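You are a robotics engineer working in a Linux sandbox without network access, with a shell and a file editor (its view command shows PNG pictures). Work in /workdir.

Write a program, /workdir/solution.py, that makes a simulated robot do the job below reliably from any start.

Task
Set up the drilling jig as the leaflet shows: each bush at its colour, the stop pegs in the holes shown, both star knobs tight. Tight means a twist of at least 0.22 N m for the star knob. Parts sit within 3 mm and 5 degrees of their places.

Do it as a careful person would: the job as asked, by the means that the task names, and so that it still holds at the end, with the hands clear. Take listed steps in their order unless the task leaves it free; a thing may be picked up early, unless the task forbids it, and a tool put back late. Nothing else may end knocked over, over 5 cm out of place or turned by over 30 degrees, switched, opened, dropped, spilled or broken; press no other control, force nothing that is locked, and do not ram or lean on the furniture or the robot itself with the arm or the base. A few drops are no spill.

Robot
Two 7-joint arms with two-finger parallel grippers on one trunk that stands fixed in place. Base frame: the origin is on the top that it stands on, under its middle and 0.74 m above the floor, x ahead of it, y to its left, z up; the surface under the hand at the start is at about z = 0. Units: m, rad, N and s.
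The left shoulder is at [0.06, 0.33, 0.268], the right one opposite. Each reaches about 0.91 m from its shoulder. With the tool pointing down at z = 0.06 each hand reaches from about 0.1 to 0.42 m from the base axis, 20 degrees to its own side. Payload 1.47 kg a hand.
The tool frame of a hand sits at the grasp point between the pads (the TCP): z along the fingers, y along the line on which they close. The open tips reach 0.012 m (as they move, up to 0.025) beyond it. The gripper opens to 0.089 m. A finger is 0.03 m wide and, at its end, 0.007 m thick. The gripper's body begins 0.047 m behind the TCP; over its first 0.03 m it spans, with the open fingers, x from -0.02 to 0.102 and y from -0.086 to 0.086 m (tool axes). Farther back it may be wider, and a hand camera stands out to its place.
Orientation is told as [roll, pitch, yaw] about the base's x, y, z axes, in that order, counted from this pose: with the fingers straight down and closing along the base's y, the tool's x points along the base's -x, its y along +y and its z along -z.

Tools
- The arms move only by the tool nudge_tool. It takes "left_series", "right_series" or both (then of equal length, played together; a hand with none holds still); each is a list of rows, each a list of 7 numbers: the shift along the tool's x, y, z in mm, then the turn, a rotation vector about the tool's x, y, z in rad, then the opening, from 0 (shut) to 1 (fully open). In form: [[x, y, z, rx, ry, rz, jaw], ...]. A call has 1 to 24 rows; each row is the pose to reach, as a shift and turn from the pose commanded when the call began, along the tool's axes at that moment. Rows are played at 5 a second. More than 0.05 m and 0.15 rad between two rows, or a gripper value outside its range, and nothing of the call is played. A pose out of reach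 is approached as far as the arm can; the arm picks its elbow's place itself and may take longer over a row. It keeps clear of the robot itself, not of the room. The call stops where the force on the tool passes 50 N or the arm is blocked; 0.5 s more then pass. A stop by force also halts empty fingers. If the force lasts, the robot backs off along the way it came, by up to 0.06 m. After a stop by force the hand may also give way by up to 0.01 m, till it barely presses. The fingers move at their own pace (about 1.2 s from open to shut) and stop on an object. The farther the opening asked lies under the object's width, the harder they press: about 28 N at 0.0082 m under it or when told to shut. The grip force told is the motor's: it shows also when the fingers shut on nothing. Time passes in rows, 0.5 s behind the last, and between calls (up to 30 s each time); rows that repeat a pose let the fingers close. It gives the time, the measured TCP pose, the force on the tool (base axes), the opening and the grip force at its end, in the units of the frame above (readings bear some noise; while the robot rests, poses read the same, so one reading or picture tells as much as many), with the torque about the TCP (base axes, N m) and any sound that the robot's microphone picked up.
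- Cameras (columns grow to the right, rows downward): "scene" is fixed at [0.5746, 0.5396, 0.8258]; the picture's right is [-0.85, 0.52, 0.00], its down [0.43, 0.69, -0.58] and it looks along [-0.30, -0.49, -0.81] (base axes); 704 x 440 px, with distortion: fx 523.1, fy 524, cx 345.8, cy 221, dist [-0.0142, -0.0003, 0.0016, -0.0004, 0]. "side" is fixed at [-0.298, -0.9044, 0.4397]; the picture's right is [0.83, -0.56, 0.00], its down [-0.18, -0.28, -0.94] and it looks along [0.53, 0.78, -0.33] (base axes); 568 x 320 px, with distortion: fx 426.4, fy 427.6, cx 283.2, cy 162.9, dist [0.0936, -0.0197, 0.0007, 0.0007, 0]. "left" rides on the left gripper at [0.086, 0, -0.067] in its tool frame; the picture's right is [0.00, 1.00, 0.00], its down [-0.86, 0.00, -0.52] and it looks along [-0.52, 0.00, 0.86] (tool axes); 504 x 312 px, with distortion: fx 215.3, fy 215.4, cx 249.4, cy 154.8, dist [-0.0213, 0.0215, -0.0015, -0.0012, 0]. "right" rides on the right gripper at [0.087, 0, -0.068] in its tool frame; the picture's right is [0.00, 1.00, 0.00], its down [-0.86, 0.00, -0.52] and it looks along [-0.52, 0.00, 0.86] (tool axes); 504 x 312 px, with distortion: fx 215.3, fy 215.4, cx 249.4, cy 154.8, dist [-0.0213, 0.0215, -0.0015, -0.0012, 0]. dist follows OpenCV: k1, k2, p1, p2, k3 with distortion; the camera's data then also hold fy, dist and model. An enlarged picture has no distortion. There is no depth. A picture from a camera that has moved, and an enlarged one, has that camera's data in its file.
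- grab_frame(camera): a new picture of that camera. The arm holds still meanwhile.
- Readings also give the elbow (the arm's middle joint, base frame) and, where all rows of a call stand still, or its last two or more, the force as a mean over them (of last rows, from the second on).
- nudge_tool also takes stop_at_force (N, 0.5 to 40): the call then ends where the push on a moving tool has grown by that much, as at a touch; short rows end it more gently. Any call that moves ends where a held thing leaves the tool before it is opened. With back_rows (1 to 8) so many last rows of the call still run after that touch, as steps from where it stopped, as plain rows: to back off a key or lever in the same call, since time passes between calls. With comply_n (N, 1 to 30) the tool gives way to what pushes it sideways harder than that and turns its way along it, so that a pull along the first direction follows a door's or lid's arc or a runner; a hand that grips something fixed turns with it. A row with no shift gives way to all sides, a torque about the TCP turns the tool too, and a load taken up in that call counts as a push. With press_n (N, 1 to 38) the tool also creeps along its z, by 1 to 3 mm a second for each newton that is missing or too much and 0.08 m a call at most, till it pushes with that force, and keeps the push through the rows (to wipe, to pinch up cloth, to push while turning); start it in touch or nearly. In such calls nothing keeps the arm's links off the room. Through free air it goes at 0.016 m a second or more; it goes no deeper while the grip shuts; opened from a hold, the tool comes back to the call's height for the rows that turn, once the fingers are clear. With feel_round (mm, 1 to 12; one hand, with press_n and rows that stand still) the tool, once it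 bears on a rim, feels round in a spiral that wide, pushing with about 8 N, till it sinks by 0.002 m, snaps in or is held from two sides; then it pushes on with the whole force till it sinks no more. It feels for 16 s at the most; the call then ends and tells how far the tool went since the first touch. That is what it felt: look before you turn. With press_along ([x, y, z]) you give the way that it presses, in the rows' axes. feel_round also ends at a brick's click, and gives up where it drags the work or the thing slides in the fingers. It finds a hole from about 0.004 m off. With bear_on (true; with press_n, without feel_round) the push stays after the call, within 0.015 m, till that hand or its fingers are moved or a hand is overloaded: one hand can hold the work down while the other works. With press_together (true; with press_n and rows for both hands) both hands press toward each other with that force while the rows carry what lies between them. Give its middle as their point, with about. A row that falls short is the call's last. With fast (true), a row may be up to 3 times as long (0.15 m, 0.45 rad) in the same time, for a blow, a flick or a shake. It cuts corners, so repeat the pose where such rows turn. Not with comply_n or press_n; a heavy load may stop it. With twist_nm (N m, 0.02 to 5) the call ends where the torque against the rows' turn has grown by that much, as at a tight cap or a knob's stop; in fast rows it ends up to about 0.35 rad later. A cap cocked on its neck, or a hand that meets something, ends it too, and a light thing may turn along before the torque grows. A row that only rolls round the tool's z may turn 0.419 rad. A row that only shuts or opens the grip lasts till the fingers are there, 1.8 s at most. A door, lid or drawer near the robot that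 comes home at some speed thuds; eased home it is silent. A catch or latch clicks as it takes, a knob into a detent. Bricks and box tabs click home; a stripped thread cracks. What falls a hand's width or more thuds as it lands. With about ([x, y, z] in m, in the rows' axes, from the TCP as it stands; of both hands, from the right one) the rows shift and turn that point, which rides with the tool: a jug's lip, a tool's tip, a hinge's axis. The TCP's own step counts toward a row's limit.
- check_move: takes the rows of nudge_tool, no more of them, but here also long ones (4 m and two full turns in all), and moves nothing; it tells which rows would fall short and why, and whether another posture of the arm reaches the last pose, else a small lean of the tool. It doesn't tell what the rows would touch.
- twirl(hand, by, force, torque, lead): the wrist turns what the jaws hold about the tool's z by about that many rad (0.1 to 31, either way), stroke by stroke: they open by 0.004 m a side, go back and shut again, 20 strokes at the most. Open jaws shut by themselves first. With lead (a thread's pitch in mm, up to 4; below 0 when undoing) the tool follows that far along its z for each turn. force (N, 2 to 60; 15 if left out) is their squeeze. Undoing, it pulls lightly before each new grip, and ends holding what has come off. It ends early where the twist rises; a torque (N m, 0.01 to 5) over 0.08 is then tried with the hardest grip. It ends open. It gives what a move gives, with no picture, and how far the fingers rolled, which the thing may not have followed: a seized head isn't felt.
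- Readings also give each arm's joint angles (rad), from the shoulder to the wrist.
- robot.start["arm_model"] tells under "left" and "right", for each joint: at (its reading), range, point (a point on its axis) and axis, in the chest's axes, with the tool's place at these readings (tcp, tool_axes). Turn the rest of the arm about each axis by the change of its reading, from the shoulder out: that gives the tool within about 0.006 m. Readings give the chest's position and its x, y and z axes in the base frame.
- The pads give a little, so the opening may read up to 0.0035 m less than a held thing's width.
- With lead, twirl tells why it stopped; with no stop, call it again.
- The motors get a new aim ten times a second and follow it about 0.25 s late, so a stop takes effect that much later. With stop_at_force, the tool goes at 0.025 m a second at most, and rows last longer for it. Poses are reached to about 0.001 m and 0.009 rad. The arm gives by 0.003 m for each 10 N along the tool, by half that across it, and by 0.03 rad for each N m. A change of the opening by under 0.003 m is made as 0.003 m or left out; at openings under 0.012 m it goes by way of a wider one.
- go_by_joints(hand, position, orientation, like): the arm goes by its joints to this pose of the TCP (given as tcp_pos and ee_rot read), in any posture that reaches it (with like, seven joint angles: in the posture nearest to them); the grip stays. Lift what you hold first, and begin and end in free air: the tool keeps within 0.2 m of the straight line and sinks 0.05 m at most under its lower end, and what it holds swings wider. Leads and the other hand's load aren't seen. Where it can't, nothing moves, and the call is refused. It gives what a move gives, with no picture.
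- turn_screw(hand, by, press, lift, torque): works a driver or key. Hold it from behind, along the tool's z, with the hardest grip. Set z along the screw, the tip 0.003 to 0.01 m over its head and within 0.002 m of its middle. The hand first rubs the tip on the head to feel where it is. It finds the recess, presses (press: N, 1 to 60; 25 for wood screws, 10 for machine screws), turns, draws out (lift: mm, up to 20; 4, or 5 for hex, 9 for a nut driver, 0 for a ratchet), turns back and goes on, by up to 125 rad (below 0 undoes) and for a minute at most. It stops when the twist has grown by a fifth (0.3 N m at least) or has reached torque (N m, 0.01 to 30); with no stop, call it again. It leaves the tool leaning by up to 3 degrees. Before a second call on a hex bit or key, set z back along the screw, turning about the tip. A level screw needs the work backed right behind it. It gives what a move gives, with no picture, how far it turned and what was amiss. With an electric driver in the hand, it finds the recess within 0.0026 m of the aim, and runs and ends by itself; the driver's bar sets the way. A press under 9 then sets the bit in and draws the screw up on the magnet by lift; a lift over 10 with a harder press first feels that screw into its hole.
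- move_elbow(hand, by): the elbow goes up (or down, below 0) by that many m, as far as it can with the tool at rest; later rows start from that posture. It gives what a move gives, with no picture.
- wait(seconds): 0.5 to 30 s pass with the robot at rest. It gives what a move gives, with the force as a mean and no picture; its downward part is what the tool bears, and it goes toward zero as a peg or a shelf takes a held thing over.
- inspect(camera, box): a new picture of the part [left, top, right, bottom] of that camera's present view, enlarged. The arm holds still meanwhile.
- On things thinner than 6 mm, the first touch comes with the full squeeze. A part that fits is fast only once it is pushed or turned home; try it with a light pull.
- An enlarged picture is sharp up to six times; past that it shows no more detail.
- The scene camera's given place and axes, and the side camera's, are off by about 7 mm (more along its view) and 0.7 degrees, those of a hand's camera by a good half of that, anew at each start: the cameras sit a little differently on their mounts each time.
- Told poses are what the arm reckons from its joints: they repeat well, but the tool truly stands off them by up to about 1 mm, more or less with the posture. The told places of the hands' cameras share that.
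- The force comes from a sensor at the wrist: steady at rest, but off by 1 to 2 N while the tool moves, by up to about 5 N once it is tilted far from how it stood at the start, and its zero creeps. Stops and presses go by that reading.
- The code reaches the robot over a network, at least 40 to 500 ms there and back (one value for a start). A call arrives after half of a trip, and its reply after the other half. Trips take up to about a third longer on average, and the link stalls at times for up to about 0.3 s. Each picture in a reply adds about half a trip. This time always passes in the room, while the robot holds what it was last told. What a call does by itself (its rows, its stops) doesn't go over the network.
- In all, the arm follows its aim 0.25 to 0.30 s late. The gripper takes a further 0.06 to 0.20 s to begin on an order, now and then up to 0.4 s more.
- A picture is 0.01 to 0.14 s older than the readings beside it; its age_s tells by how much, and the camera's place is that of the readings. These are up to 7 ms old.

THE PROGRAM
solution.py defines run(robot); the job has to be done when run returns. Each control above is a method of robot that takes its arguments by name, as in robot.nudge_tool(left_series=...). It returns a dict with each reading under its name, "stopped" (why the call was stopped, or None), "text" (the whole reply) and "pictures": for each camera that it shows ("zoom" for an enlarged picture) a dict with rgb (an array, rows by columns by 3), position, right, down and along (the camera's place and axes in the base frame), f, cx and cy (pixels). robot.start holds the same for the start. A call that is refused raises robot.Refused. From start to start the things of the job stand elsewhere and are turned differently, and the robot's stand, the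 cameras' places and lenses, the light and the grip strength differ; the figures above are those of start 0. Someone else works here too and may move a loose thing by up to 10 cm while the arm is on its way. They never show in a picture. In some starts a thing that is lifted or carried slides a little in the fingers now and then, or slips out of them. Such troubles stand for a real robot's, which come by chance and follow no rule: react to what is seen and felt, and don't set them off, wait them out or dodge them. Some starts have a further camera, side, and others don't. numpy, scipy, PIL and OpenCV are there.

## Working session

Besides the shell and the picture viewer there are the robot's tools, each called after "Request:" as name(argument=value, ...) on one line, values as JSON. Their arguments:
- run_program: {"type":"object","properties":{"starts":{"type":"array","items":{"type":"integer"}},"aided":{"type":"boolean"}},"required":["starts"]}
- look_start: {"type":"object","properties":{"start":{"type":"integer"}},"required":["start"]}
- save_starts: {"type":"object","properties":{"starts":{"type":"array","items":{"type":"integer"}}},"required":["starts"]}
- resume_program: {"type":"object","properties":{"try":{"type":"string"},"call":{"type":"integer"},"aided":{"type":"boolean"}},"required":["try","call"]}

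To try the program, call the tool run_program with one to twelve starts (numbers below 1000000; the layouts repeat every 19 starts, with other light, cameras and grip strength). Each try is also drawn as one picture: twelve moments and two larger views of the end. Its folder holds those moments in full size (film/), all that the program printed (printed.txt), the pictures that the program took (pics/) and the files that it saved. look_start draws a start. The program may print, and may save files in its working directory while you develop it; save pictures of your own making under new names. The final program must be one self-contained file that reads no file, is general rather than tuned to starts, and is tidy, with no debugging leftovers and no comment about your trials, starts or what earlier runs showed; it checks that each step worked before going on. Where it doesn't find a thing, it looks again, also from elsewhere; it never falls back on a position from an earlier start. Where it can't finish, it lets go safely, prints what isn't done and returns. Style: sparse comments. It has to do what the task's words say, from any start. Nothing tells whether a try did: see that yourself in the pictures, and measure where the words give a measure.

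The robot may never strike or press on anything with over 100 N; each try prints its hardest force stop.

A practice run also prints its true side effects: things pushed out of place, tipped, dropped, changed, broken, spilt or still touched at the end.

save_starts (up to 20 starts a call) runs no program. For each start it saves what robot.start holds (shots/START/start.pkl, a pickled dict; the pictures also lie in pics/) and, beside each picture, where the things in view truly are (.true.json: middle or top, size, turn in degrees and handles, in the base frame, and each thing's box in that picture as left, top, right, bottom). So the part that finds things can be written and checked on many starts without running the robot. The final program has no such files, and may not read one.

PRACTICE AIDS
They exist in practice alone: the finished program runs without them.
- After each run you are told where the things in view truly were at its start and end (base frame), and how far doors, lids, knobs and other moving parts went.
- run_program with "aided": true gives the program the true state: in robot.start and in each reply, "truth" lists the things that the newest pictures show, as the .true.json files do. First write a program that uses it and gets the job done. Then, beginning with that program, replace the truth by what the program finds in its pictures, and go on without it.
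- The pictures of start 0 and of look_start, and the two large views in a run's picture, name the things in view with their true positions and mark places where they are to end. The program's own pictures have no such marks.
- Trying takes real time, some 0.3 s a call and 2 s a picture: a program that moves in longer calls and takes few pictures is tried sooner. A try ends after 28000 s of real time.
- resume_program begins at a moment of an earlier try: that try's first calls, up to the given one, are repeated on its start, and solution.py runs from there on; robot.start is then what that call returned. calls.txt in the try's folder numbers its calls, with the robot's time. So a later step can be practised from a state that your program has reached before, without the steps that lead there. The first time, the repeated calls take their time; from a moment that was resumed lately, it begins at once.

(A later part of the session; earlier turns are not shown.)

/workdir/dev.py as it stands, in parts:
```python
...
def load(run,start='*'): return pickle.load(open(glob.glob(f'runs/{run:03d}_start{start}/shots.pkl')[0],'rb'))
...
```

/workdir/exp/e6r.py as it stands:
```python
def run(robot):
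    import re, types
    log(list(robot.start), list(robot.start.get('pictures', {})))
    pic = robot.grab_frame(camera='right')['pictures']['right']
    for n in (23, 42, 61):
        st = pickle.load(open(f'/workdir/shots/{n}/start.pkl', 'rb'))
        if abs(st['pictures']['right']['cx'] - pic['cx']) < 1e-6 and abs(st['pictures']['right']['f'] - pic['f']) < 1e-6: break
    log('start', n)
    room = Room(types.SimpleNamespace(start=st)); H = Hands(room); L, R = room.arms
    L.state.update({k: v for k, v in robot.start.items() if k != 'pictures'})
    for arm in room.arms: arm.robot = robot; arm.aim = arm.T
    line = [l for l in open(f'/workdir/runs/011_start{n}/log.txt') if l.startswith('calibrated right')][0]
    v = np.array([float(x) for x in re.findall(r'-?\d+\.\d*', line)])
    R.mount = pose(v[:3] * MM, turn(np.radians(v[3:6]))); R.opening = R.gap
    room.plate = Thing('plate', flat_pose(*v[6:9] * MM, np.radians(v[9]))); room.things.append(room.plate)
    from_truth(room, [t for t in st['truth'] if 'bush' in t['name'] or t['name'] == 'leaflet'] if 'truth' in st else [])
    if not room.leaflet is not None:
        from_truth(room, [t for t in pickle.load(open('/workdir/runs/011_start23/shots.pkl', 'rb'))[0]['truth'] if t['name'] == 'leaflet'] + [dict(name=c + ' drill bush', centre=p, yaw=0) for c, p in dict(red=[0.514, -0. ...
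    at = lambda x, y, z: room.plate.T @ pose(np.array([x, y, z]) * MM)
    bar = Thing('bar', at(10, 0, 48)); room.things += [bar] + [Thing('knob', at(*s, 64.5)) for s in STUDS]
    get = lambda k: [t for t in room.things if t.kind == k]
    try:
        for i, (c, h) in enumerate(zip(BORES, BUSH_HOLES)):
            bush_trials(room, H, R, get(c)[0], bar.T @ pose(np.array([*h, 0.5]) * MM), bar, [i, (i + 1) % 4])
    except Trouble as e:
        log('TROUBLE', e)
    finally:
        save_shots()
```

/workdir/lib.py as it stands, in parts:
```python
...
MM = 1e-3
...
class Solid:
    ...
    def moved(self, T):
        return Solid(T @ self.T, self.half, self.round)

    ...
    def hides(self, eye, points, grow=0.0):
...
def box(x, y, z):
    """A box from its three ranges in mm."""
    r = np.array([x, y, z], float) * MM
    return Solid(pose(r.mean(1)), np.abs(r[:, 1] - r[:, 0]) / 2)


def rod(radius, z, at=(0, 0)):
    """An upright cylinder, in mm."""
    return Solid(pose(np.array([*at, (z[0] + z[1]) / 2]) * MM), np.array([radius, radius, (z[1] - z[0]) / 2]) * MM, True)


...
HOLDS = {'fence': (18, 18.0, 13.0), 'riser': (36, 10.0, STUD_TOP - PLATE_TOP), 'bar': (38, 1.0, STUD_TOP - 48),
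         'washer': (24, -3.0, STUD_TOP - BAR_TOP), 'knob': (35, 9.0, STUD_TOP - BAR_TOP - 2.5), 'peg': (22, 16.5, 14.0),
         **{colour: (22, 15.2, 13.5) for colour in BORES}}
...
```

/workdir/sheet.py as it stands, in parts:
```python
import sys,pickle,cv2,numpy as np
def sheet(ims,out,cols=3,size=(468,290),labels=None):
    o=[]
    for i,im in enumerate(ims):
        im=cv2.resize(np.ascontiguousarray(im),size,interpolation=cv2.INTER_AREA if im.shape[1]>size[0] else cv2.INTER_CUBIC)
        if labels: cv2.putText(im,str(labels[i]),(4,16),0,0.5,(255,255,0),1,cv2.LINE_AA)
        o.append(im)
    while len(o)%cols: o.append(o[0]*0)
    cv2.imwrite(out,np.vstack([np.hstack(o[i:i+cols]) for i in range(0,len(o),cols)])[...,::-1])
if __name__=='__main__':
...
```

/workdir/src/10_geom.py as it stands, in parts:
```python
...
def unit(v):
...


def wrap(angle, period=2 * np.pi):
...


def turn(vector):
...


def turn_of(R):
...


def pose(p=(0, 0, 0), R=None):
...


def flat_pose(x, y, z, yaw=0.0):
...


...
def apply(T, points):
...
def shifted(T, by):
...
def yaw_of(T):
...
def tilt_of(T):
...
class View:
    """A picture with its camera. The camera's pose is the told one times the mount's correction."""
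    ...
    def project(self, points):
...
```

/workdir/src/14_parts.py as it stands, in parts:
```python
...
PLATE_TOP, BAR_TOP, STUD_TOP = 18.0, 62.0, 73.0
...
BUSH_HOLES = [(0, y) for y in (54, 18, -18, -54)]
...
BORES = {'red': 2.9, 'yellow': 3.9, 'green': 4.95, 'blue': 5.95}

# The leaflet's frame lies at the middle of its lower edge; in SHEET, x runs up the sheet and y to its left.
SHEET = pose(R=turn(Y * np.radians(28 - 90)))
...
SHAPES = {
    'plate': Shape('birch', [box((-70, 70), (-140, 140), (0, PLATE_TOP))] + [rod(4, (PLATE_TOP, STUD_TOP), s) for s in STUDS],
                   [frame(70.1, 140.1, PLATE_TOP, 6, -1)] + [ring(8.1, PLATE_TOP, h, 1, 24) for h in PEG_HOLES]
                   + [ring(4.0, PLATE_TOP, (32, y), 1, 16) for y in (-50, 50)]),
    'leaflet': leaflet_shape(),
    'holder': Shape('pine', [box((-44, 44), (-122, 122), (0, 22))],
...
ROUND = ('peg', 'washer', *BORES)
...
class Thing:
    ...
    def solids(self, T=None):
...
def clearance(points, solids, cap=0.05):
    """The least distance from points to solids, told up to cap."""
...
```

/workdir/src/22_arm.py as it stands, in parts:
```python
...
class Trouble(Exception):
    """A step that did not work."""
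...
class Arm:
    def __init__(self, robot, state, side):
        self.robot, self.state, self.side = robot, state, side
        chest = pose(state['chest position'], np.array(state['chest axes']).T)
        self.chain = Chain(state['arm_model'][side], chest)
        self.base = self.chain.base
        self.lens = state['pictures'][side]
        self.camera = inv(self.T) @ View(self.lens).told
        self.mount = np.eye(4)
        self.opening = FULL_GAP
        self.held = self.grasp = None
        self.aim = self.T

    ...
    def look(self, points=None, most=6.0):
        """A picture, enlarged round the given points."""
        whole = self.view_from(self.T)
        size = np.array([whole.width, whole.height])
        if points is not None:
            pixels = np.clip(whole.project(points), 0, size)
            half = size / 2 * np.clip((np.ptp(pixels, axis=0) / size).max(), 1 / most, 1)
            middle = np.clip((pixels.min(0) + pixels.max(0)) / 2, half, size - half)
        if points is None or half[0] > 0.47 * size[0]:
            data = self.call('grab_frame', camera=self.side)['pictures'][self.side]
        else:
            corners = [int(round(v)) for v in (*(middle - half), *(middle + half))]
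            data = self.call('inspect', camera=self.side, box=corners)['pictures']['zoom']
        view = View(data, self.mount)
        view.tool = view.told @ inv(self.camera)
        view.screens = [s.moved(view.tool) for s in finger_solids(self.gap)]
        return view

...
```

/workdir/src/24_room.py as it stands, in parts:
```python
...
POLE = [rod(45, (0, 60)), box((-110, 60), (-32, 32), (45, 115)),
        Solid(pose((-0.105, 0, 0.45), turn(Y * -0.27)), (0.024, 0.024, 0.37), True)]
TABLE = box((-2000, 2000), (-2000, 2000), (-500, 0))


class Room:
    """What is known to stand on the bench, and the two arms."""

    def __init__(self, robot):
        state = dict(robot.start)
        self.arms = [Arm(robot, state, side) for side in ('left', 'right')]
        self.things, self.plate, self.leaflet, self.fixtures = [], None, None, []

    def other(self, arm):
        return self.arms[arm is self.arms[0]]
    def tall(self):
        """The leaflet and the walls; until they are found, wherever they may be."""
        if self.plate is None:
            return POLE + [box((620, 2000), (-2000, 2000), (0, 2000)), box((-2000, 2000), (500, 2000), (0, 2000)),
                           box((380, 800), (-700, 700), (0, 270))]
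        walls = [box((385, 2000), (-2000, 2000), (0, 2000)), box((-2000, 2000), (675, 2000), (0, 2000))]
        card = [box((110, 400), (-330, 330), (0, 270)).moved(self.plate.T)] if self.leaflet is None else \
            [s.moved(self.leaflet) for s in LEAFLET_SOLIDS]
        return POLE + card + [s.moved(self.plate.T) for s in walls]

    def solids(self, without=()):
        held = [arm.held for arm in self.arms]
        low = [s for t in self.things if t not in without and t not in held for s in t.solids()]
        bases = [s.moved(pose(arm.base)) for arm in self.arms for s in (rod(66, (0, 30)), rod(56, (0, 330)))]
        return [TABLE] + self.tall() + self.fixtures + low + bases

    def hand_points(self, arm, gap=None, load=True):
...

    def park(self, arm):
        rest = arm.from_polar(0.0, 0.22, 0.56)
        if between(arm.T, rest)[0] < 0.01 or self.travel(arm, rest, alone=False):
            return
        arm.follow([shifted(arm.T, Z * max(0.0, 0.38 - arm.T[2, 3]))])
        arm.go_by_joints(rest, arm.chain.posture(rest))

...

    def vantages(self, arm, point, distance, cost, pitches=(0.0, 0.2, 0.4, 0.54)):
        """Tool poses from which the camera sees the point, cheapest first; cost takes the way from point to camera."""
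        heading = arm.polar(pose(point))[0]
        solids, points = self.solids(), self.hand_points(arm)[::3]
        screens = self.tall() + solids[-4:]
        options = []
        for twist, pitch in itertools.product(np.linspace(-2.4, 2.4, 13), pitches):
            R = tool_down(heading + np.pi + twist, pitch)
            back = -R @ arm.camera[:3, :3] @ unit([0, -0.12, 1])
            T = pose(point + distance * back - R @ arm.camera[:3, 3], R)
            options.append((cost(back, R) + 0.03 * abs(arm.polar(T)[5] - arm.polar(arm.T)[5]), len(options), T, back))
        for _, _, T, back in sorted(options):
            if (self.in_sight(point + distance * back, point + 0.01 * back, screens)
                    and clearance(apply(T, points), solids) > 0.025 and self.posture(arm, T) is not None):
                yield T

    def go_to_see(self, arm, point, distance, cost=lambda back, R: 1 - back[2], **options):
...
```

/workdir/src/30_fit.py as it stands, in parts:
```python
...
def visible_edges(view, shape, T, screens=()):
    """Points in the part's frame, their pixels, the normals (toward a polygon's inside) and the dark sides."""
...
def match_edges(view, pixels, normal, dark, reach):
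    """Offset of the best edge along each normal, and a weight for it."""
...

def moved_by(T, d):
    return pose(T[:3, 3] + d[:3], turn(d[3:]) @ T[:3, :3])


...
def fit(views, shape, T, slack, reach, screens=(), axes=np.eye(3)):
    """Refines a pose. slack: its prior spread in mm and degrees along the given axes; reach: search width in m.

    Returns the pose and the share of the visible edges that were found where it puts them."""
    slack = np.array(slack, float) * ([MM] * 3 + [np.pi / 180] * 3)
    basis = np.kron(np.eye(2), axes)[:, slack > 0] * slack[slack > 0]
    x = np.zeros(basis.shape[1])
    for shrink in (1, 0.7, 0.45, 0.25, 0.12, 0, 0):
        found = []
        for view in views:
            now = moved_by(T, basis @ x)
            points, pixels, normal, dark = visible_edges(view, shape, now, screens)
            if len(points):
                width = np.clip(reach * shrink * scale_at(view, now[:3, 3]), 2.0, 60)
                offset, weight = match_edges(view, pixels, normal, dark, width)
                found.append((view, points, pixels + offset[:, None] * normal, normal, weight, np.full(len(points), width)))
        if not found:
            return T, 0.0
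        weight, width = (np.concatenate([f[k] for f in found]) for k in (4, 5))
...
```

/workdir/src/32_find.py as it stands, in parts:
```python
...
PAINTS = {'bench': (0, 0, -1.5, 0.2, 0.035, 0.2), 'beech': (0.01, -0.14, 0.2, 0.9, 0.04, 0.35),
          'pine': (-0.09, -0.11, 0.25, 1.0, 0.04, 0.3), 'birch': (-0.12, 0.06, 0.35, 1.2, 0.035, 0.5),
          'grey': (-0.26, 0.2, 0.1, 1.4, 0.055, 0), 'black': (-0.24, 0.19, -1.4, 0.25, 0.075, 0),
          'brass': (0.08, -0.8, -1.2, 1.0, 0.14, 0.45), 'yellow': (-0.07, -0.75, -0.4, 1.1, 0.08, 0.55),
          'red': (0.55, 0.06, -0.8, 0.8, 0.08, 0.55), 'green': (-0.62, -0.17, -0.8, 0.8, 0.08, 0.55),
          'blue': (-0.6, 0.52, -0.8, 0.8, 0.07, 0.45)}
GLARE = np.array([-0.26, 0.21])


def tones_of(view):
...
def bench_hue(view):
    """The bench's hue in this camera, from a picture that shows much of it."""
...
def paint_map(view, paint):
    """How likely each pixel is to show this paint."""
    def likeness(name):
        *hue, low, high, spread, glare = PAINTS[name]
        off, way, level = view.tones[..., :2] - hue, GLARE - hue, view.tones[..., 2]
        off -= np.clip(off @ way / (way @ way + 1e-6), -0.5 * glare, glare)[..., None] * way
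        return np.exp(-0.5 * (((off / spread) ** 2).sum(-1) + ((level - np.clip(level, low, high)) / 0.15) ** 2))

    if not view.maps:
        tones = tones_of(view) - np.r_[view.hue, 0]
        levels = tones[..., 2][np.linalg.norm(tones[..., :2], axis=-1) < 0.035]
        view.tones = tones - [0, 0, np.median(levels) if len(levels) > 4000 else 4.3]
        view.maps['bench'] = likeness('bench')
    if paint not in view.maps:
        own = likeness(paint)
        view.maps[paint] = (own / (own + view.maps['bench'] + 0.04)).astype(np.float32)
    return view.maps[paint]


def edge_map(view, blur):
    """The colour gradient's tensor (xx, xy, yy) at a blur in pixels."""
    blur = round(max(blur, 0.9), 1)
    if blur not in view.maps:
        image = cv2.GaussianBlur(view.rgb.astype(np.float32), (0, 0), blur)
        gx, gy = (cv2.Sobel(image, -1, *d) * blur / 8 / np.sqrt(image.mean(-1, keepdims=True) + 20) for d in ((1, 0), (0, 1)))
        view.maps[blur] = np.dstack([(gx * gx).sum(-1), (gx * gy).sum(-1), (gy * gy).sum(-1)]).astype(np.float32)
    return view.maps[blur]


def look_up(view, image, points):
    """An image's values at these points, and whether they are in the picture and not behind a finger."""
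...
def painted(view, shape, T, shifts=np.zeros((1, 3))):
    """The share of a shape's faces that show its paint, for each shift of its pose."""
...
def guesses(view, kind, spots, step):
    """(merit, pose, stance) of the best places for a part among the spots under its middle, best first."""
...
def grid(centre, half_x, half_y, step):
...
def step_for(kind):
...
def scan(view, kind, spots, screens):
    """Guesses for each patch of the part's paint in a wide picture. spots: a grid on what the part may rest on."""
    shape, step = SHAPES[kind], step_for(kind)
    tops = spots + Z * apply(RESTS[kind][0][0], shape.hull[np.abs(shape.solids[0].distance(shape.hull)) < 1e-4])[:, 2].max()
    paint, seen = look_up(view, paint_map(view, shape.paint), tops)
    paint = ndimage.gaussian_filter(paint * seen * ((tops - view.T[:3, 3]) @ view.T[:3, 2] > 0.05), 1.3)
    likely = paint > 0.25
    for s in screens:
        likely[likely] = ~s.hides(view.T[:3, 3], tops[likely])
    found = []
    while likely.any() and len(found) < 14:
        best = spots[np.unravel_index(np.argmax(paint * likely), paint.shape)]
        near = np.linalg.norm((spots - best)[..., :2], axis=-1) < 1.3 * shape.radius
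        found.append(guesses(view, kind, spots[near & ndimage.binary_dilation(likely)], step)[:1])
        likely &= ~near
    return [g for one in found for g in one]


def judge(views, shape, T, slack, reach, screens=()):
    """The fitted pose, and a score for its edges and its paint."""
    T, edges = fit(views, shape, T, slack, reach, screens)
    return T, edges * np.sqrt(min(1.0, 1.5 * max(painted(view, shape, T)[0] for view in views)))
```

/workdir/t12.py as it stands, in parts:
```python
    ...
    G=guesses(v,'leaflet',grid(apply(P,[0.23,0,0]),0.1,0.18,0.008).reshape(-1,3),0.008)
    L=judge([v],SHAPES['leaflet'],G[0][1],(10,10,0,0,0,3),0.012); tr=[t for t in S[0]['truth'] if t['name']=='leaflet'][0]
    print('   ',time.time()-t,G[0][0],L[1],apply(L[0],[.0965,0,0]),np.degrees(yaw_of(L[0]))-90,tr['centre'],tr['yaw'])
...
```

View /workdir/tmp/a.png

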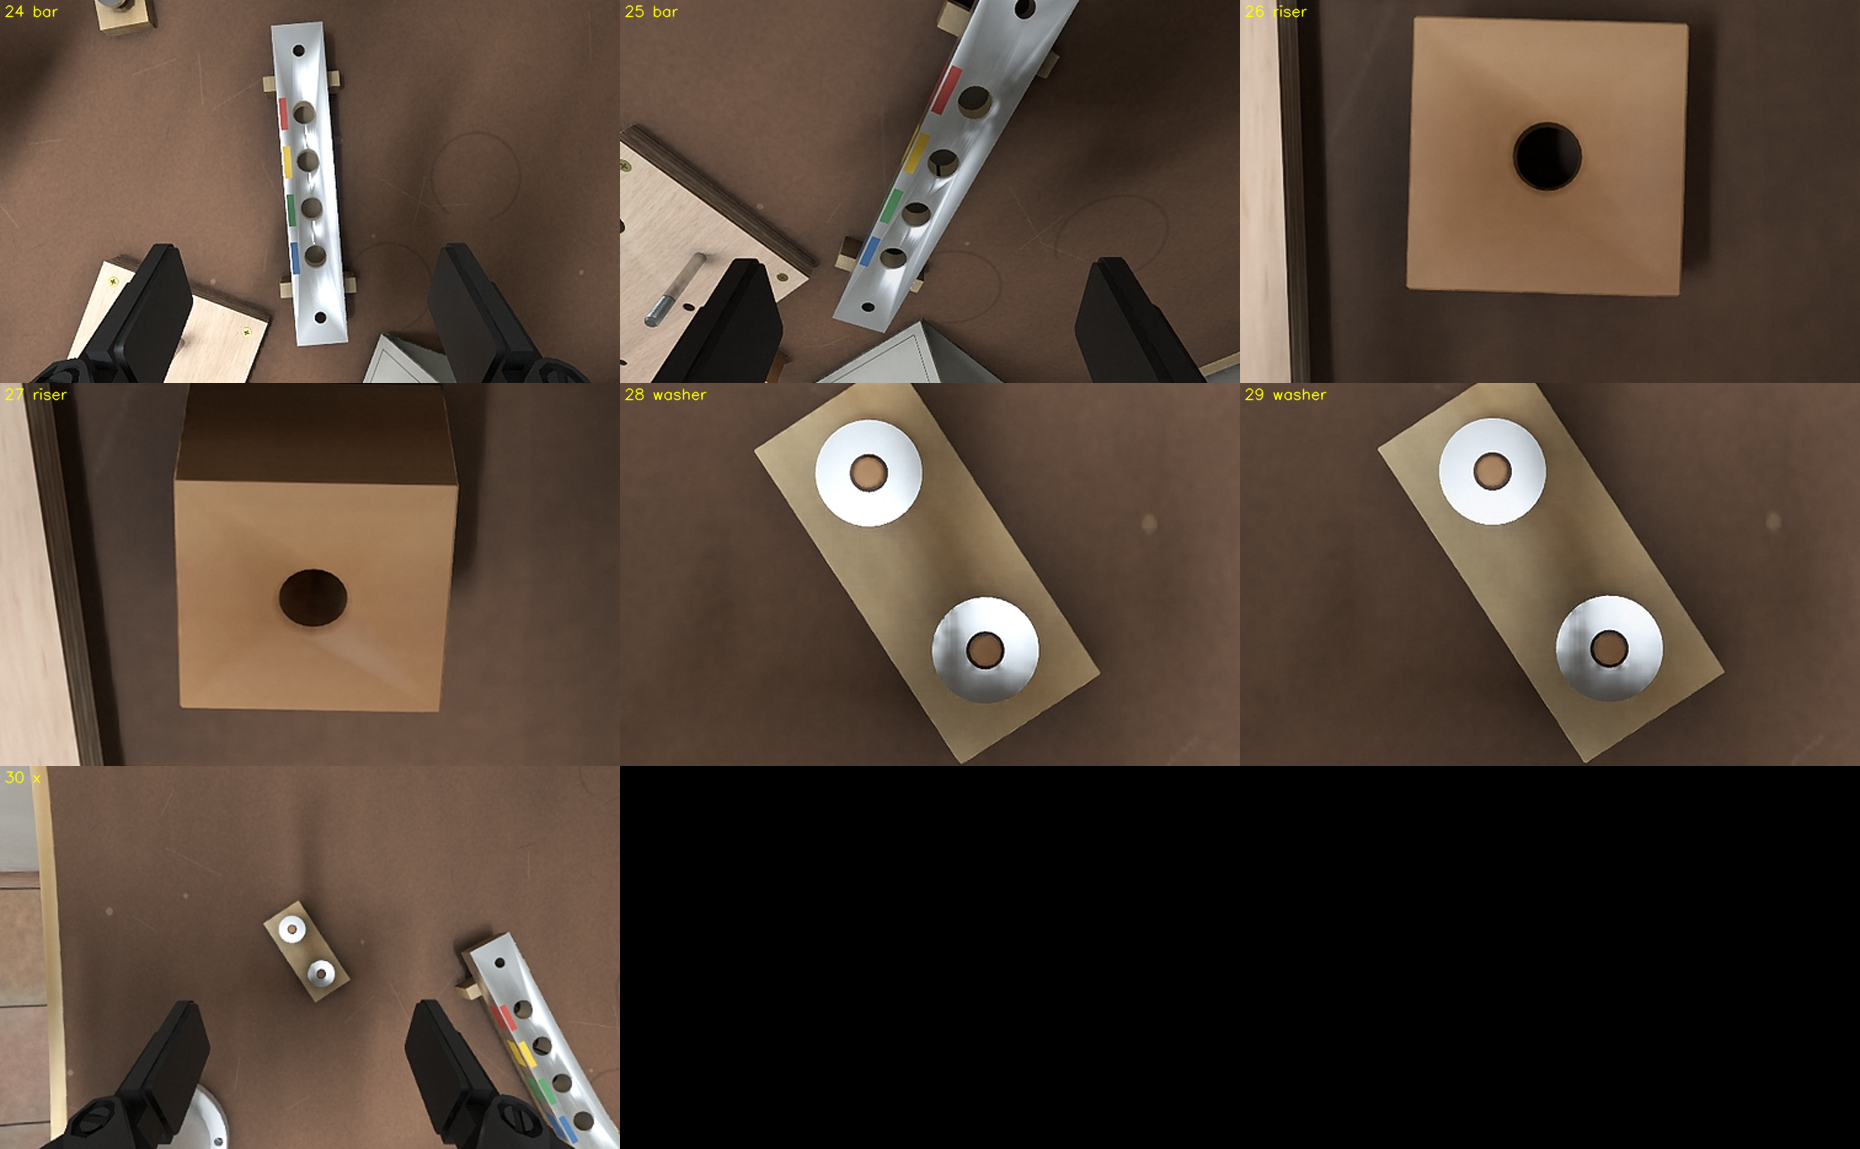

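```bash
cd /workdir && sed -i "s/tr=\[t for t in S\[0\]\['truth'\] if t\['name'\]=='leaflet'\]\[0\]/tr=([t for s in S for t in s['truth'] if t['name']=='leaflet']+[dict(centre=0,yaw=0)])[0]/" t12.py && echo "np.set_printoptions(legacy='1.25')" >> dev.py && python3 t12.py
```

```text
7 2 0.19325852394104004 [(0.79, array([ 0.356, -0.15 ]), 0.71), (0.23, array([0.5 , 0.09]), 0.2), (0.15, array([ 0.468, -0.35 ]), 0.12)]
    0.1223764419555664 0.377421964186983 0.5172842297936974 [ 0.612 -0.132  0.   ] -92.63471649401953 [0.611, -0.133, 0.133] -90.0
8 21 0.1674339771270752 [(0.77, array([ 0.356, -0.142]), 0.94), (0.17, array([0.484, 0.066]), 0.15), (0.16, array([ 0.436, -0.35 ]), 0.24)]
    0.11785578727722168 0.3716170253955431 0.7714103977913063 [ 0.62  -0.131  0.   ] -90.628006679769 0 0
8 27 0.1801915168762207 [(0.83, array([0.308, 0.098]), 0.96), (0.41, array([0.308, 0.218]), 0.45), (0.24, array([0.5  , 0.114]), 0.2)]
    0.10114169120788574 0.17086035262287771 0.31608053684052456 [0.477 0.135 0.   ] -89.82750915772138 [0.548, 0.163, 0.133] -82.0
8 33 0.1671440601348877 [(0.79, array([0.348, 0.05 ]), 0.95), (0.28, array([ 0.452, -0.134]), 0.22), (0.25, array([ 0.452, -0.174]), 0.24)]
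    0.09878087043762207 0.21786857267349488 0.49643590622150924 [0.618 0.052 0.   ] -88.54827601522975 [0.619, 0.053, 0.133] -91.0
8 37 0.18829751014709473 [(0.8, array([ 0.308, -0.006]), 0.99), (0.25, array([ 0.324, -0.15 ]), 0.15), (0.2, array([ 0.5  , -0.046]), 0.17)]
    0.11213183403015137 0.3308867371786886 0.7089510314956837 [ 0.573 -0.005  0.   ] -89.61204021945291 [0.569, 0.0, 0.133] -90.0
```

View /workdir/tmp/a.png

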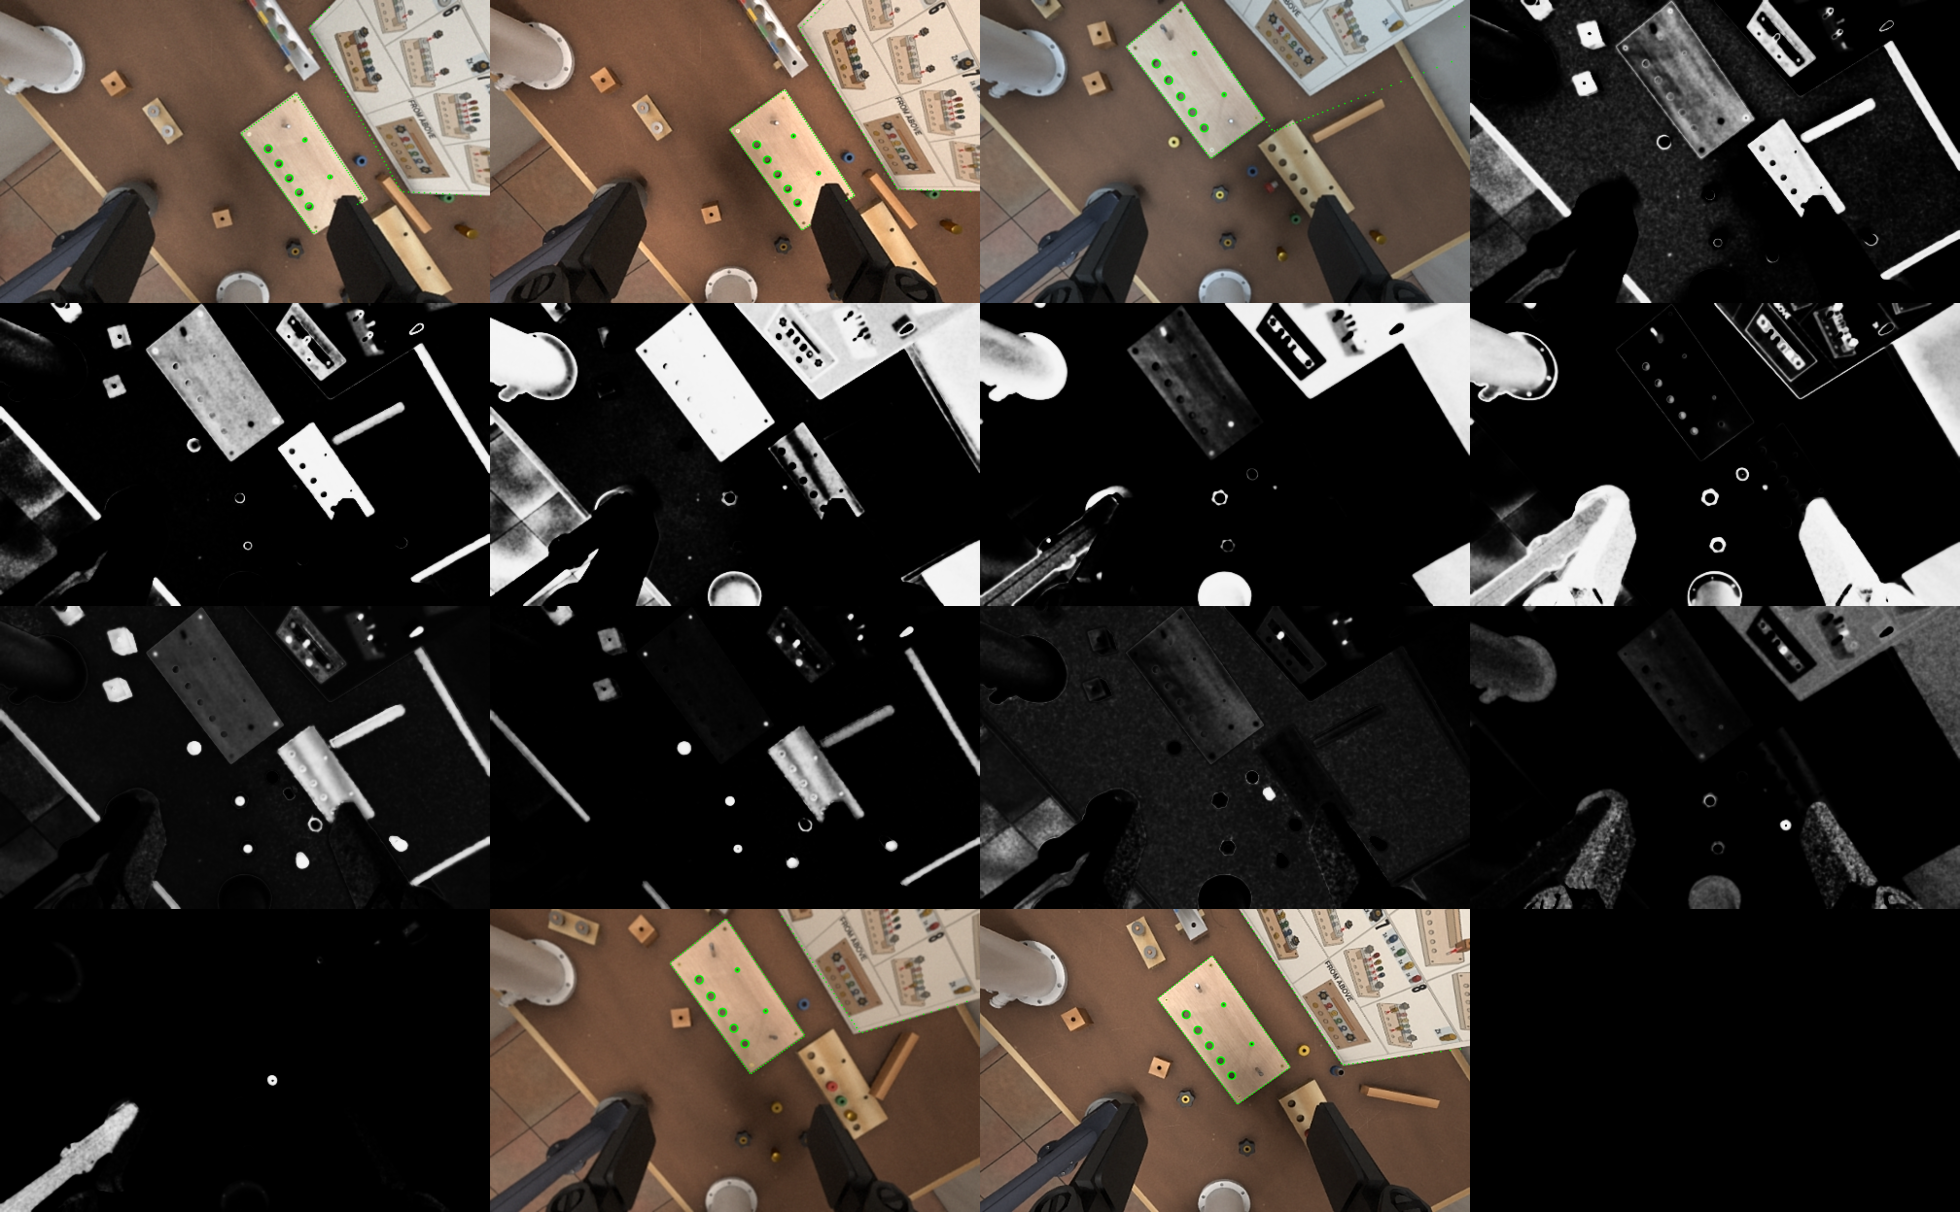

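```bash
cd /workdir && python3 - <<'EOF'
p='src/32_find.py'; s=open(p).read()
a=s.index("    if not view.maps:"); b=s.index("def edge_map")
s=s[:a]+'''    if paint not in view.maps:
        tones = tones_of(view) - np.r_[view.hue, 0].astype(np.float32)
        levels = tones[..., 2][np.linalg.norm(tones[..., :2], axis=-1) < 0.035]
        tones[..., 2] -= np.median(levels) if len(levels) > 4000 else 4.3
        like = {name: likeness(name) for name in PAINTS}
        for name in PAINTS:
            kin = next((group for group in LOOK_ALIKE if name in group), (name,))
            others = np.max([like[other] for other in PAINTS if other not in kin], axis=0)
            view.maps[name] = (like[name] / (like[name] + others + 0.04)).astype(np.float16)
    return view.maps[paint]


'''+s[b:]
s=s.replace("off, way, level = view.tones[..., :2] - hue, GLARE - hue, view.tones[..., 2]","off, way, level = tones[..., :2] - np.float32(hue), np.float32(GLARE - hue), tones[..., 2]")
s=s.replace("GLARE = np.array([-0.26, 0.21])\n","GLARE = np.array([-0.26, 0.21])\nLOOK_ALIKE = [('beech', 'pine', 'birch'), ('brass', 'yellow'), ('grey', 'black')]\n")
s=s.replace("paint = ndimage.gaussian_filter(paint * seen *","paint = ndimage.gaussian_filter(paint.astype(float) * seen *")
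s=s.replace("likely[likely] = ~s.hides(view.T[:3, 3], tops[likely])","likely[likely] = ~s.hides(view.T[:3, 3], tops[likely], 3 * MM)")
a=s.index("def judge")
s=s[:a]+'''def level_axes(T):
    """Upright axes whose y lies along the part's y, or across a part that has tipped."""
    y = unit(np.cross(Z, T[:3, 2]) if abs(T[2, 2]) < 0.9 else T[:3, 1] * [1, 1, 0])
    return np.column_stack([np.cross(y, Z), y, Z])


def judge(views, kind, T, reach, height=0.0, screens=()):
    """A resting part's fitted pose, and a score for its edges and its paint. height: how unsure that is, in mm."""
    shape, tipped = SHAPES[kind], abs(T[2, 2]) < 0.9
    slack = (reach / MM, reach / MM, height, 4 * (kind == 'fence'), 3 * (tipped and kind not in ('fence', 'riser')),
             0 if kind in ROUND and not tipped else 5)
    T, edges = fit(views, shape, T, slack, reach, screens, level_axes(T))
    return T, edges * np.sqrt(min(1.0, 1.5 * max(painted(view, shape, T)[0] for view in views)))
'''
open(p,'w').write(s)

p='src/30_fit.py'; s=open(p).read()
# turn about the part's middle
s=s.replace('''def moved_by(T, d):
    return pose(T[:3, 3] + d[:3], turn(d[3:]) @ T[:3, :3])
''','''def moved_by(T, d, about=np.zeros(3)):
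    R = turn(d[3:]) @ T[:3, :3]
    return pose(apply(T, about) + d[:3] - R @ about, R)
''').replace("moved_by(T, basis @ x)","moved_by(T, basis @ x, shape.middle)")
open(p,'w').write(s)

p='src/22_arm.py'; s=open(p).read()
s=s.replace("        self.mount = np.eye(4)\n","        self.mount, self.hue = np.eye(4), None\n")
s=s.replace("        view = View(data, self.mount)\n","        view = View(data, self.mount, self.hue)\n")
open(p,'w').write(s)

p='src/24_room.py'; s=open(p).read()
s=s.replace('''        held = [arm.held for arm in self.arms]
        low = [s for t in self.things if t not in without and t not in held for s in t.solids()]
        bases = [s.moved(pose(arm.base)) for arm in self.arms for s in (rod(66, (0, 30)), rod(56, (0, 330)))]
        return [TABLE] + self.tall() + self.fixtures + low + bases
''','''        return [TABLE] + self.tall() + self.fixtures + self.low(without) + self.bases

    def low(self, without=()):
        held = [arm.held for arm in self.arms]
        return [s for t in self.things if t not in without and t not in held for s in t.solids()]

    def all_of(self, kind):
        return [t for t in self.things if t.kind == kind]
''')
s=s.replace("self.things, self.plate, self.leaflet, self.fixtures = [], None, None, []\n","self.things, self.plate, self.leaflet, self.fixtures = [], None, None, []\n        self.bases = [s.moved(pose(arm.base)) for arm in self.arms for s in (rod(66, (0, 30)), rod(56, (0, 330)))]\n")
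s=s.replace("        walls = [box((385, 2000), (-2000, 2000), (0, 2000)), box((-2000, 2000), (675, 2000), (0, 2000))]\n","")
s=s.replace("[s.moved(self.plate.T) for s in walls]","[s.moved(self.plate.T) for s in WALLS]")
s=s.replace("TABLE = box((-2000, 2000), (-2000, 2000), (-500, 0))\n","""TABLE = box((-2000, 2000), (-2000, 2000), (-500, 0))
# The plate is screwed to the bench, so these are told in its frame: the walls, the corner with the tin, the top.
WALLS = [box((385, 2000), (-2000, 2000), (0, 2000)), box((-2000, 2000), (675, 2000), (0, 2000)), rod(48, (0, 65), (300, 540))]
BENCH = (-0.38, 0.35), (-0.625, 0.625)
""")
s=s.replace("screens = self.tall() + solids[-4:]","screens = self.tall() + self.bases")
s=s.replace('''    def park(self, arm):''','''    def by_nearness(self, point):
        return sorted(self.arms, key=lambda arm: np.linalg.norm(point - arm.base))

    def park(self, arm):''')
open(p,'w').write(s)
EOF
cat > src/40_eyes.py <<'EOF'
# ---------------------------------------------------------------- looking round

COUNTS = {'holder': 1, 'bar': 1, 'washer': 2, 'fence': 1, 'riser': 2, 'knob': 2, **dict.fromkeys(BORES, 1), 'peg': 2}
RIVALS = ('yellow', 'peg', 'knob')
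SEEN = 0.42


def cube(point, half):
    return point + half * np.array(list(itertools.product((-1, 1), repeat=3)))


def calibrate(views, T):
    """The camera's error on its mount and the plate's pose, from pictures of the plate taken from all round."""
    shape, mount = SHAPES['plate'], np.eye(4)

    def changed(x):
        return mount @ pose(x[:3] * MM, turn(x[3:6] * MM)), moved_by(T, np.r_[x[6:8], 0, 0, 0, x[8]] * MM)

    def misses(x):
        tried, plate = changed(x)
        out = [x * 0.02]
        for view, points, pixels, normal, weight in found:
            view.mount = tried
            out.append(((view.project(apply(plate, points)) - pixels) * normal).sum(1) * weight)
        return np.concatenate(out)

    for reach in (0.008, 0.003, 0.001, 0.001):
        found = []
        for view in views:
            view.mount = mount
            points, pixels, normal, dark = visible_edges(view, shape, fit([view], shape, T, (5, 5, 5, 0.3, 0.3, 1), reach)[0])
            if len(points):
                offset, weight = match_edges(view, pixels, normal, dark, 2.0)
                found.append((view, points, pixels + offset[:, None] * normal, normal, weight))
        best = least_squares(misses, np.zeros(9), loss='soft_l1', f_scale=0.5)
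        mount, T = changed(best.x)
    return mount, T, np.median(np.abs(best.fun))


def marks_of(view, T):
    """The bar's pose with its colour marks toward its -x, their order from its +y, and how plainly they show."""
    readings = []
    for way in (T, T @ flat_pose(0, 0, 0, np.pi)):
        points = apply(way, np.array([[(x, y + dy, 14) for x in (-16, -14) for dy in (-7, 0, 7)] for _, y in BUSH_HOLES]) * MM)
        shares = {c: np.prod(look_up(view, paint_map(view, c), points), axis=0).mean(1) for c in BORES}
        readings += [(np.mean([shares[c][i] for i, c in enumerate(order)]), order, way) for order in itertools.permutations(BORES)]
    best, second = sorted(readings, key=lambda r: -r[0])[:2]
    return best[2], best[1], best[0] - second[0]


class Eyes:
    """Finds the things on the bench and keeps the room's list of them."""

    def __init__(self, room):
        self.room, self.wide = room, []

    def overview(self, arm, point, distances=(0.36, 0.44, 0.3), **options):
        if not any(self.room.go_to_see(arm, point, d, **options) for d in distances):
            return None
        view = arm.look()
        if arm.hue is None:
            arm.hue = view.hue = bench_hue(view)
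        return view

    def find_plate(self):
        room = self.room
        for y, arm in itertools.product((0.0, 0.15, -0.15), room.arms[::-1]):
            view = self.overview(arm, np.array([0.28, y, 0]), (0.48, 0.54))
            found = scan(view, 'plate', grid((0.3, 0.05), 0.2, 0.4, step_for('plate')), []) if view else []
            for _, T, _ in sorted(found, key=lambda g: -g[0])[:2]:
                T, score = judge([view], 'plate', T, 0.012, 5)
                if score > 0.55:
                    room.plate = Thing('plate', flat_pose(*T[:2, 3], 0, yaw_of(T)), score)
                    room.things.append(room.plate)
                    return
        raise Trouble('the base plate was not found')

    def learn_camera(self, arm):
        room, plate, views = self.room, self.room.plate, []
        self.overview(arm, plate.middle - 0.08 * X)
        for distance in (1.0, 1.3):
            for yaw, pitch, d, y in ((0, 0.2, 0.19, 0.08), (0, 0.2, 0.19, -0.08), (1.57, 0, 0.22, 0), (1.57, 0.54, 0.34, 0),
                                     (3.14, 0.3, 0.19, 0.08), (3.14, 0.3, 0.19, -0.08), (-1.57, 0, 0.22, 0), (-1.57, 0.5, 0.3, 0)):
                if room.go_to_see(arm, apply(plate.T, [0, y, PLATE_TOP * MM]), d * distance,
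                                  lambda back, R: abs(wrap(yaw_of(R) - np.pi - yaw)), pitches=(pitch,)):
                    views.append(arm.look(apply(plate.T, plate.shape.hull * 1.05)))
            if len(views) >= 5:
                arm.mount, arm.plate, miss = calibrate(views, plate.T)
                log('calibrated', arm.side, len(views), arm.mount[:3, 3] * 1e3, np.degrees(turn_of(arm.mount[:3, :3])), arm.plate[:3, 3] * 1e3, np.degrees(yaw_of(arm.plate)), miss)
                if miss < 0.6:
                    plate.T = arm.plate
                    return
        raise Trouble(f'the {arm.side} camera could not be lined up with the plate')

    def find_leaflet(self):
        room = self.room
        for (y, x), arm in itertools.product(((0, -0.5), (0.08, -0.3), (-0.08, -0.65)), room.by_nearness(room.plate.middle)):
            view = self.overview(arm, apply(room.plate.T, [0.22, y, 0.14]), (0.4, 0.46), pitches=(0.0, -0.2),
                                 cost=lambda back, R: np.linalg.norm(back - [x, 0, 0.85]), screened=False)
            spots = grid(apply(room.plate.T, [0.23, 0, 0]), 0.1, 0.18, 0.008).reshape(-1, 3)
            for _, T, _ in guesses(view, 'leaflet', spots, 0.008) if view else []:
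                T, score = judge([view], 'leaflet', T, 0.012)
                log('leaflet', apply(T, [0.0965, 0, 0]), np.degrees(yaw_of(T)) - 90, score)
                if score > 0.5:
                    room.leaflet = T
                    return
        raise Trouble('the leaflet was not found')

    def ground(self, spots):
        """The spots, raised to what a part would rest on there."""
        spots = np.array(spots)
        for thing in self.room.things:
            if thing.kind in ('plate', 'holder') or (thing.kind == 'bar' and thing.fitted):
                slab = thing.solids()[0]
                over = slab.distance(spots * [1, 1, 0] + Z * slab.T[2, 3]) < 0
                spots[over, 2] = np.maximum(spots[over, 2], slab.T[2, 3] + slab.half[2] - 0.007 * (thing.kind == 'holder'))
        return spots

    def levelled(self, kind, T):
        """The pose put exactly on the surface, or into the hole, that it is nearly at; else None."""
        tops = [0.0, 22.0, PLATE_TOP, BAR_TOP] + [20.0] * (kind == 'bar')
        if T[2, 2] > 0.95 and kind in ('fence', 'peg', *BORES):
            tops += [top - HOLDS[kind][2] for top in (22.0, PLATE_TOP, BAR_TOP)]
        near = self.ground(grid(apply(T, SHAPES[kind].middle), 0.006, 0.006, 0.006))[..., 2].max() / MM
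        tops = [top for top in tops if top == 0 or (kind in ('bar', 'washer') and 19 < top < 23)
                or (top in (22.0, 22.0 - HOLDS[kind][2]) if near == 15 else near - 15 < top <= near)] if kind != 'holder' else [0.0]
        lowest = apply(T, SHAPES[kind].hull)[:, 2].min() / MM
        top = min(tops, key=lambda t: abs(t - lowest))
        return shifted(T, Z * (top - lowest) * MM) if abs(top - lowest) < 4 else None

    def refine(self, views, kind, T, reach, without=()):
        screens = self.room.low(without) + self.room.tall() + self.room.bases
        T, score = judge(views, kind, T, reach, 8, screens)
        rested = self.levelled(kind, T)
        if rested is not None:
            eye = views[-1].T[:3, 3]
            rested, again = judge(views, kind, shifted(T, (T[:3, 3] - eye) * (rested - T)[2, 3] / (T[2, 3] - eye[2])), 1.5 * MM, 0, screens)
            if again > 0.85 * score:
                return rested, again
        return T, 0.9 * score

    def is_free(self, kind, T, without=()):
        middle = apply(T, SHAPES[kind].middle)
        return clearance(middle[None], self.room.low(without) + self.room.tall() + self.room.bases) > (-1 if kind == 'washer' else 4) * MM

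    def identify(self, view, kinds, point, radius, without=()):
        """The part, of one of these kinds, that a close picture shows near the point; or None."""
        found = []
        for kind in kinds:
            step = max(step_for(kind) * 0.55, radius / 16)
            spots = self.ground(grid(point, radius, radius, step)).reshape(-1, 3)
            tried = guesses(view, kind, spots, step)
            for merit, T, _ in [g for g in tried if g[0] > 0.7 * tried[0][0]][:5]:
                T, score = self.refine([view], kind, T, 2 * step, without)
                log('      tried', kind, round(merit, 2), round(score, 2), apply(T, SHAPES[kind].middle) * 1e3, round(np.degrees(tilt_of(T))))
                if score > SEEN and self.is_free(kind, T, without):
                    found.append(Thing(kind, T, score))
        best = max(found, key=lambda t: t.score, default=None)
        if best and best.kind == 'bar':
            best.T, best.marks, plain = marks_of(view, best.T)
            log('marks', best.marks, plain)
            return best if plain > 0.12 else None
        return best

    def examine(self, kind, point, aside=0.0):
        """Takes a close look at a place where a part of this kind may be."""
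        room, radius = self.room, SHAPES[kind].radius
        for arm, distance in itertools.product(room.by_nearness(point), (0.19 + radius, 0.3 + radius)):
            outward = turn(Z * aside) @ unit((point - arm.base) * [1, 1, 0])
            if room.go_to_see(arm, point, distance, lambda back, R: abs(back[2] - 0.9) - 0.1 * back @ outward):
                view = arm.look(cube(point, 0.85 * radius + 0.018))
                return self.identify(view, RIVALS if kind in RIVALS else (kind,), point, 0.02 + 0.1 * radius)
        return None

    def survey(self, turn_by=0.0):
        """Wide pictures of the whole bench."""
        self.wide = []
        for arm, side in zip(self.room.arms, (1, -1)):
            for x, y in ((-0.19, 0.14), (0.1, 0.14), (0.12, 0.45), (-0.19, 0.45)):
                point = apply(self.room.plate.T, [x, side * y, 0])
                self.glance(arm, np.maximum(point, [0.15, -9, 0]), turn_by)

    def glance(self, arm, point, turn_by=0.0):
        outward = turn(Z * turn_by) @ unit((point - arm.base) * [1, 1, 0])
        view = self.overview(arm, point, cost=lambda back, R: 1 - back[2] + 0.15 * R[:, 0] @ -outward)
        self.wide += [view] * bool(view)
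        return view

    def candidates(self, kind):
        room, found = self.room, []
        (near, far), (right, left) = BENCH
        spots = apply(room.plate.T, grid(((near + far) / 2, 0), (far - near) / 2, left, step_for(kind)))
        spots, screens = self.ground(spots), room.tall() + room.bases + room.low() + room.fixtures * (kind not in ('bar', 'washer'))
        for view in self.wide:
            found += [(merit, apply(T, SHAPES[kind].middle)) for merit, T, _ in scan(view, kind, spots, screens) if self.is_free(kind, T)]
        best = []
        for merit, point in sorted(found, key=lambda f: -f[0]):
            if merit > 0.2 and all(np.linalg.norm(point - other) > 0.012 + 0.3 * SHAPES[kind].radius for _, other in best):
                best.append((merit, point))
        log('candidates', kind, [(round(m, 2), (p * 1e3).round().tolist()) for m, p in best[:5]])
        return [point for _, point in best]

    def missing(self):
        return [kind for kind, count in COUNTS.items() if len(self.room.all_of(kind)) < count]

    def note(self, thing):
        room = self.room
        room.things.append(thing)
        log('FOUND', thing.kind, round(thing.score, 2), thing.middle * 1e3, 'tilt', round(np.degrees(tilt_of(thing.T))), 'yaw', round(np.degrees(yaw_of(thing.T))))
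        if thing.kind == 'bar' and thing.T[2, 3] > 0.015 and not thing.fitted:
            room.fixtures += [s.moved(thing.T) for s in BAR_REST]
        pair = [t.T[:3, 3] for t in room.all_of('washer') if abs(t.T[2, 3] - 0.022) < 0.003]
        if thing.kind == 'washer' and len(pair) == 2:
            at = flat_pose(*np.mean(pair, axis=0)[:2], 0, np.arctan2(*(pair[1] - pair[0])[1::-1]))
            room.fixtures += [s.moved(at) for s in WASHER_STAND]

    def pursue(self, aside=0.0):
        """Follows up the wide pictures for each kind that is short."""
        for kind in self.missing():
            for point in self.candidates(kind)[:4]:
                if kind in self.missing() and clearance(point[None], self.room.low()) > -2 * MM * (kind != 'washer'):
                    thing = self.examine(kind, point, aside)
                    if thing and thing.kind in self.missing():
                        self.note(thing)

    def take_stock(self):
        for turn_by in (0.0, 1.4, -1.4):
            if self.missing():
                self.survey(turn_by)
                self.pursue(turn_by)
EOF
python3 - <<'EOF'
p='/workdir/src/24_room.py'; s=open(p).read()
s=s.replace("def vantages(self, arm, point, distance, cost, pitches=(0.0, 0.2, 0.4, 0.54)):","def vantages(self, arm, point, distance, cost, pitches=(0.0, 0.2, 0.4, 0.54), screened=True):")
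s=s.replace("screens = self.tall() + self.bases\n","screens = (self.tall() if screened else POLE) + self.bases\n")
open(p,'w').write(s)
p='/workdir/src/14_parts.py'; s=open(p).read()
s=s.replace("# The leaflet's frame","""BAR_REST = [box((-19, 19), (-88, 88), (-20, -1))] + [box((-30, 30), (y - 7, y + 7), (-20, 0)) for y in (-80, 80)]
WASHER_STAND = [box((-45, 45), (-20, 20), (0, 14))] + [rod(6, (14, 21), (x, 0)) for x in (-24, 24)]

# The leaflet's frame""")
open(p,'w').write(s)
EOF
grep -l "rest\|washer" runs/*/log.txt | head; python3 - <<'EOF'
import pickle
S=pickle.load(open('/workdir/runs/010_start42/shots.pkl','rb'))
print([(i,s['tag'],s['hand']) for i,s in enumerate(S)][16:60])
S=pickle.load(open('/workdir/runs/011_start42/shots.pkl','rb'))
print([(i,s['tag'].split('.')[0],s['hand'][0]) for i,s in enumerate(S)][16:70])
EOF
```

```text
runs/009_start4/log.txt
runs/010_start23/log.txt
runs/010_start42/log.txt
runs/010_start61/log.txt
runs/010_start80/log.txt
runs/011_start23/log.txt
runs/011_start42/log.txt
runs/011_start61/log.txt
[(16, 'run.do', 'right'), (17, 'do.measure_held', 'right'), (18, 'do.measure_held', 'right'), (19, 'run.do', 'right'), (20, 'run.do', 'right'), (21, 'do.measure_held', 'right'), (22, 'run.do', 'right'), (23, 'run.do', 'right'), (24, 'run.do', 'left'), (25, 'do.measure_held', 'left'), (26, 'do.measure_held', 'left'), (27, 'run.do', 'left'), (28, 'run.do', 'left'), (29, 'do.measure_held', 'left'), (30, 'run.do', 'left'), (31, 'run.do', 'left'), (32, 'run.do', 'left'), (33, 'do.measure_held', 'left'), (34, 'do.measure_held', 'left'), (35, 'run.do', 'left'), (36, 'run.do', 'left'), (37, 'run.do', 'left'), (38, 'run.do', 'left'), (39, 'do.measure_held', 'left'), (40, 'do.measure_held', 'left'), (41, 'run.do', 'left'), (42, 'run.do', 'left'), (43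, 'do.measure_held', 'left'), (44, 'run.do', 'left'), (45, 'run.do', 'left'), (46, '<module>.run', 'left'), (47, 'run.do', 'right'), (48, 'do.measure_held', 'right'), (49, 'do.measure_held', 'right'), (50, 'run.do', 'right'), (51, 'run.do', 'right'), (52, 'do.measure_held', 'right'), (53, 'run.do', 'right'), (54, 'run.do', 'right'), (55, 'run.do', 'right'), (56, 'do.measure_held', 'right'), (57, 'do.measure_held', 'right'), (58, 'run.do', 'right'), (59, 'run.do', 'right')]
[(16, 'simple', 'l'), (17, 'pick', 'l'), (18, 'bring', 'l'), (19, 'simple', 'l'), (20, 'simple', 'l'), (21, 'simple', 'l'), (22, 'simple', 'l'), (23, 'simple', 'l'), (24, 'pick', 'l'), (25, 'bring', 'l'), (26, 'simple', 'l'), (27, 'simple', 'l'), (28, 'simple', 'l'), (29, 'simple', 'l'), (30, 'simple', 'l'), (31, 'pick', 'l'), (32, 'bring', 'l'), (33, 'simple', 'l'), (34, 'simple', 'l'), (35, 'simple', 'l'), (36, 'simple', 'l'), (37, 'run', 'l'), (38, '<module>', 'l'), (39, 'simple', 'l'), (40, 'pick', 'l'), (41, 'bring', 'l'), (42, 'simple', 'l'), (43, 'simple', 'l'), (44, 'simple', 'l'), (45, 'simple', 'l'), (46, 'simple', 'l'), (47, 'pick', 'l'), (48, 'bring', 'l'), (49, 'simple', 'l'), (50, 'simple', 'l'), (51, 'simple', 'l'), (52, 'simple', 'l'), (53, 'simple', 'r'), (54, 'pick', 'r'), (55, 'bring', 'r'), (56, 'simple', 'r'), (57, 'simple', 'r'), (58, 'simple', 'r'), (59, 'simple', 'r'), (60, 'simple', 'r'), (61, 'pick', 'r'), (62, 'bring', 'r'), (63, 'simple', 'r'), (64, 'simple', 'r'), (65, 'simple', 'r'), (66, 'simple', 'r')]
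```

```bash
cd /workdir && python3 sheet.py runs/011_start42 "[30,31,37,38,39,40,45,46,47]" 3 600
```

```text
67
```

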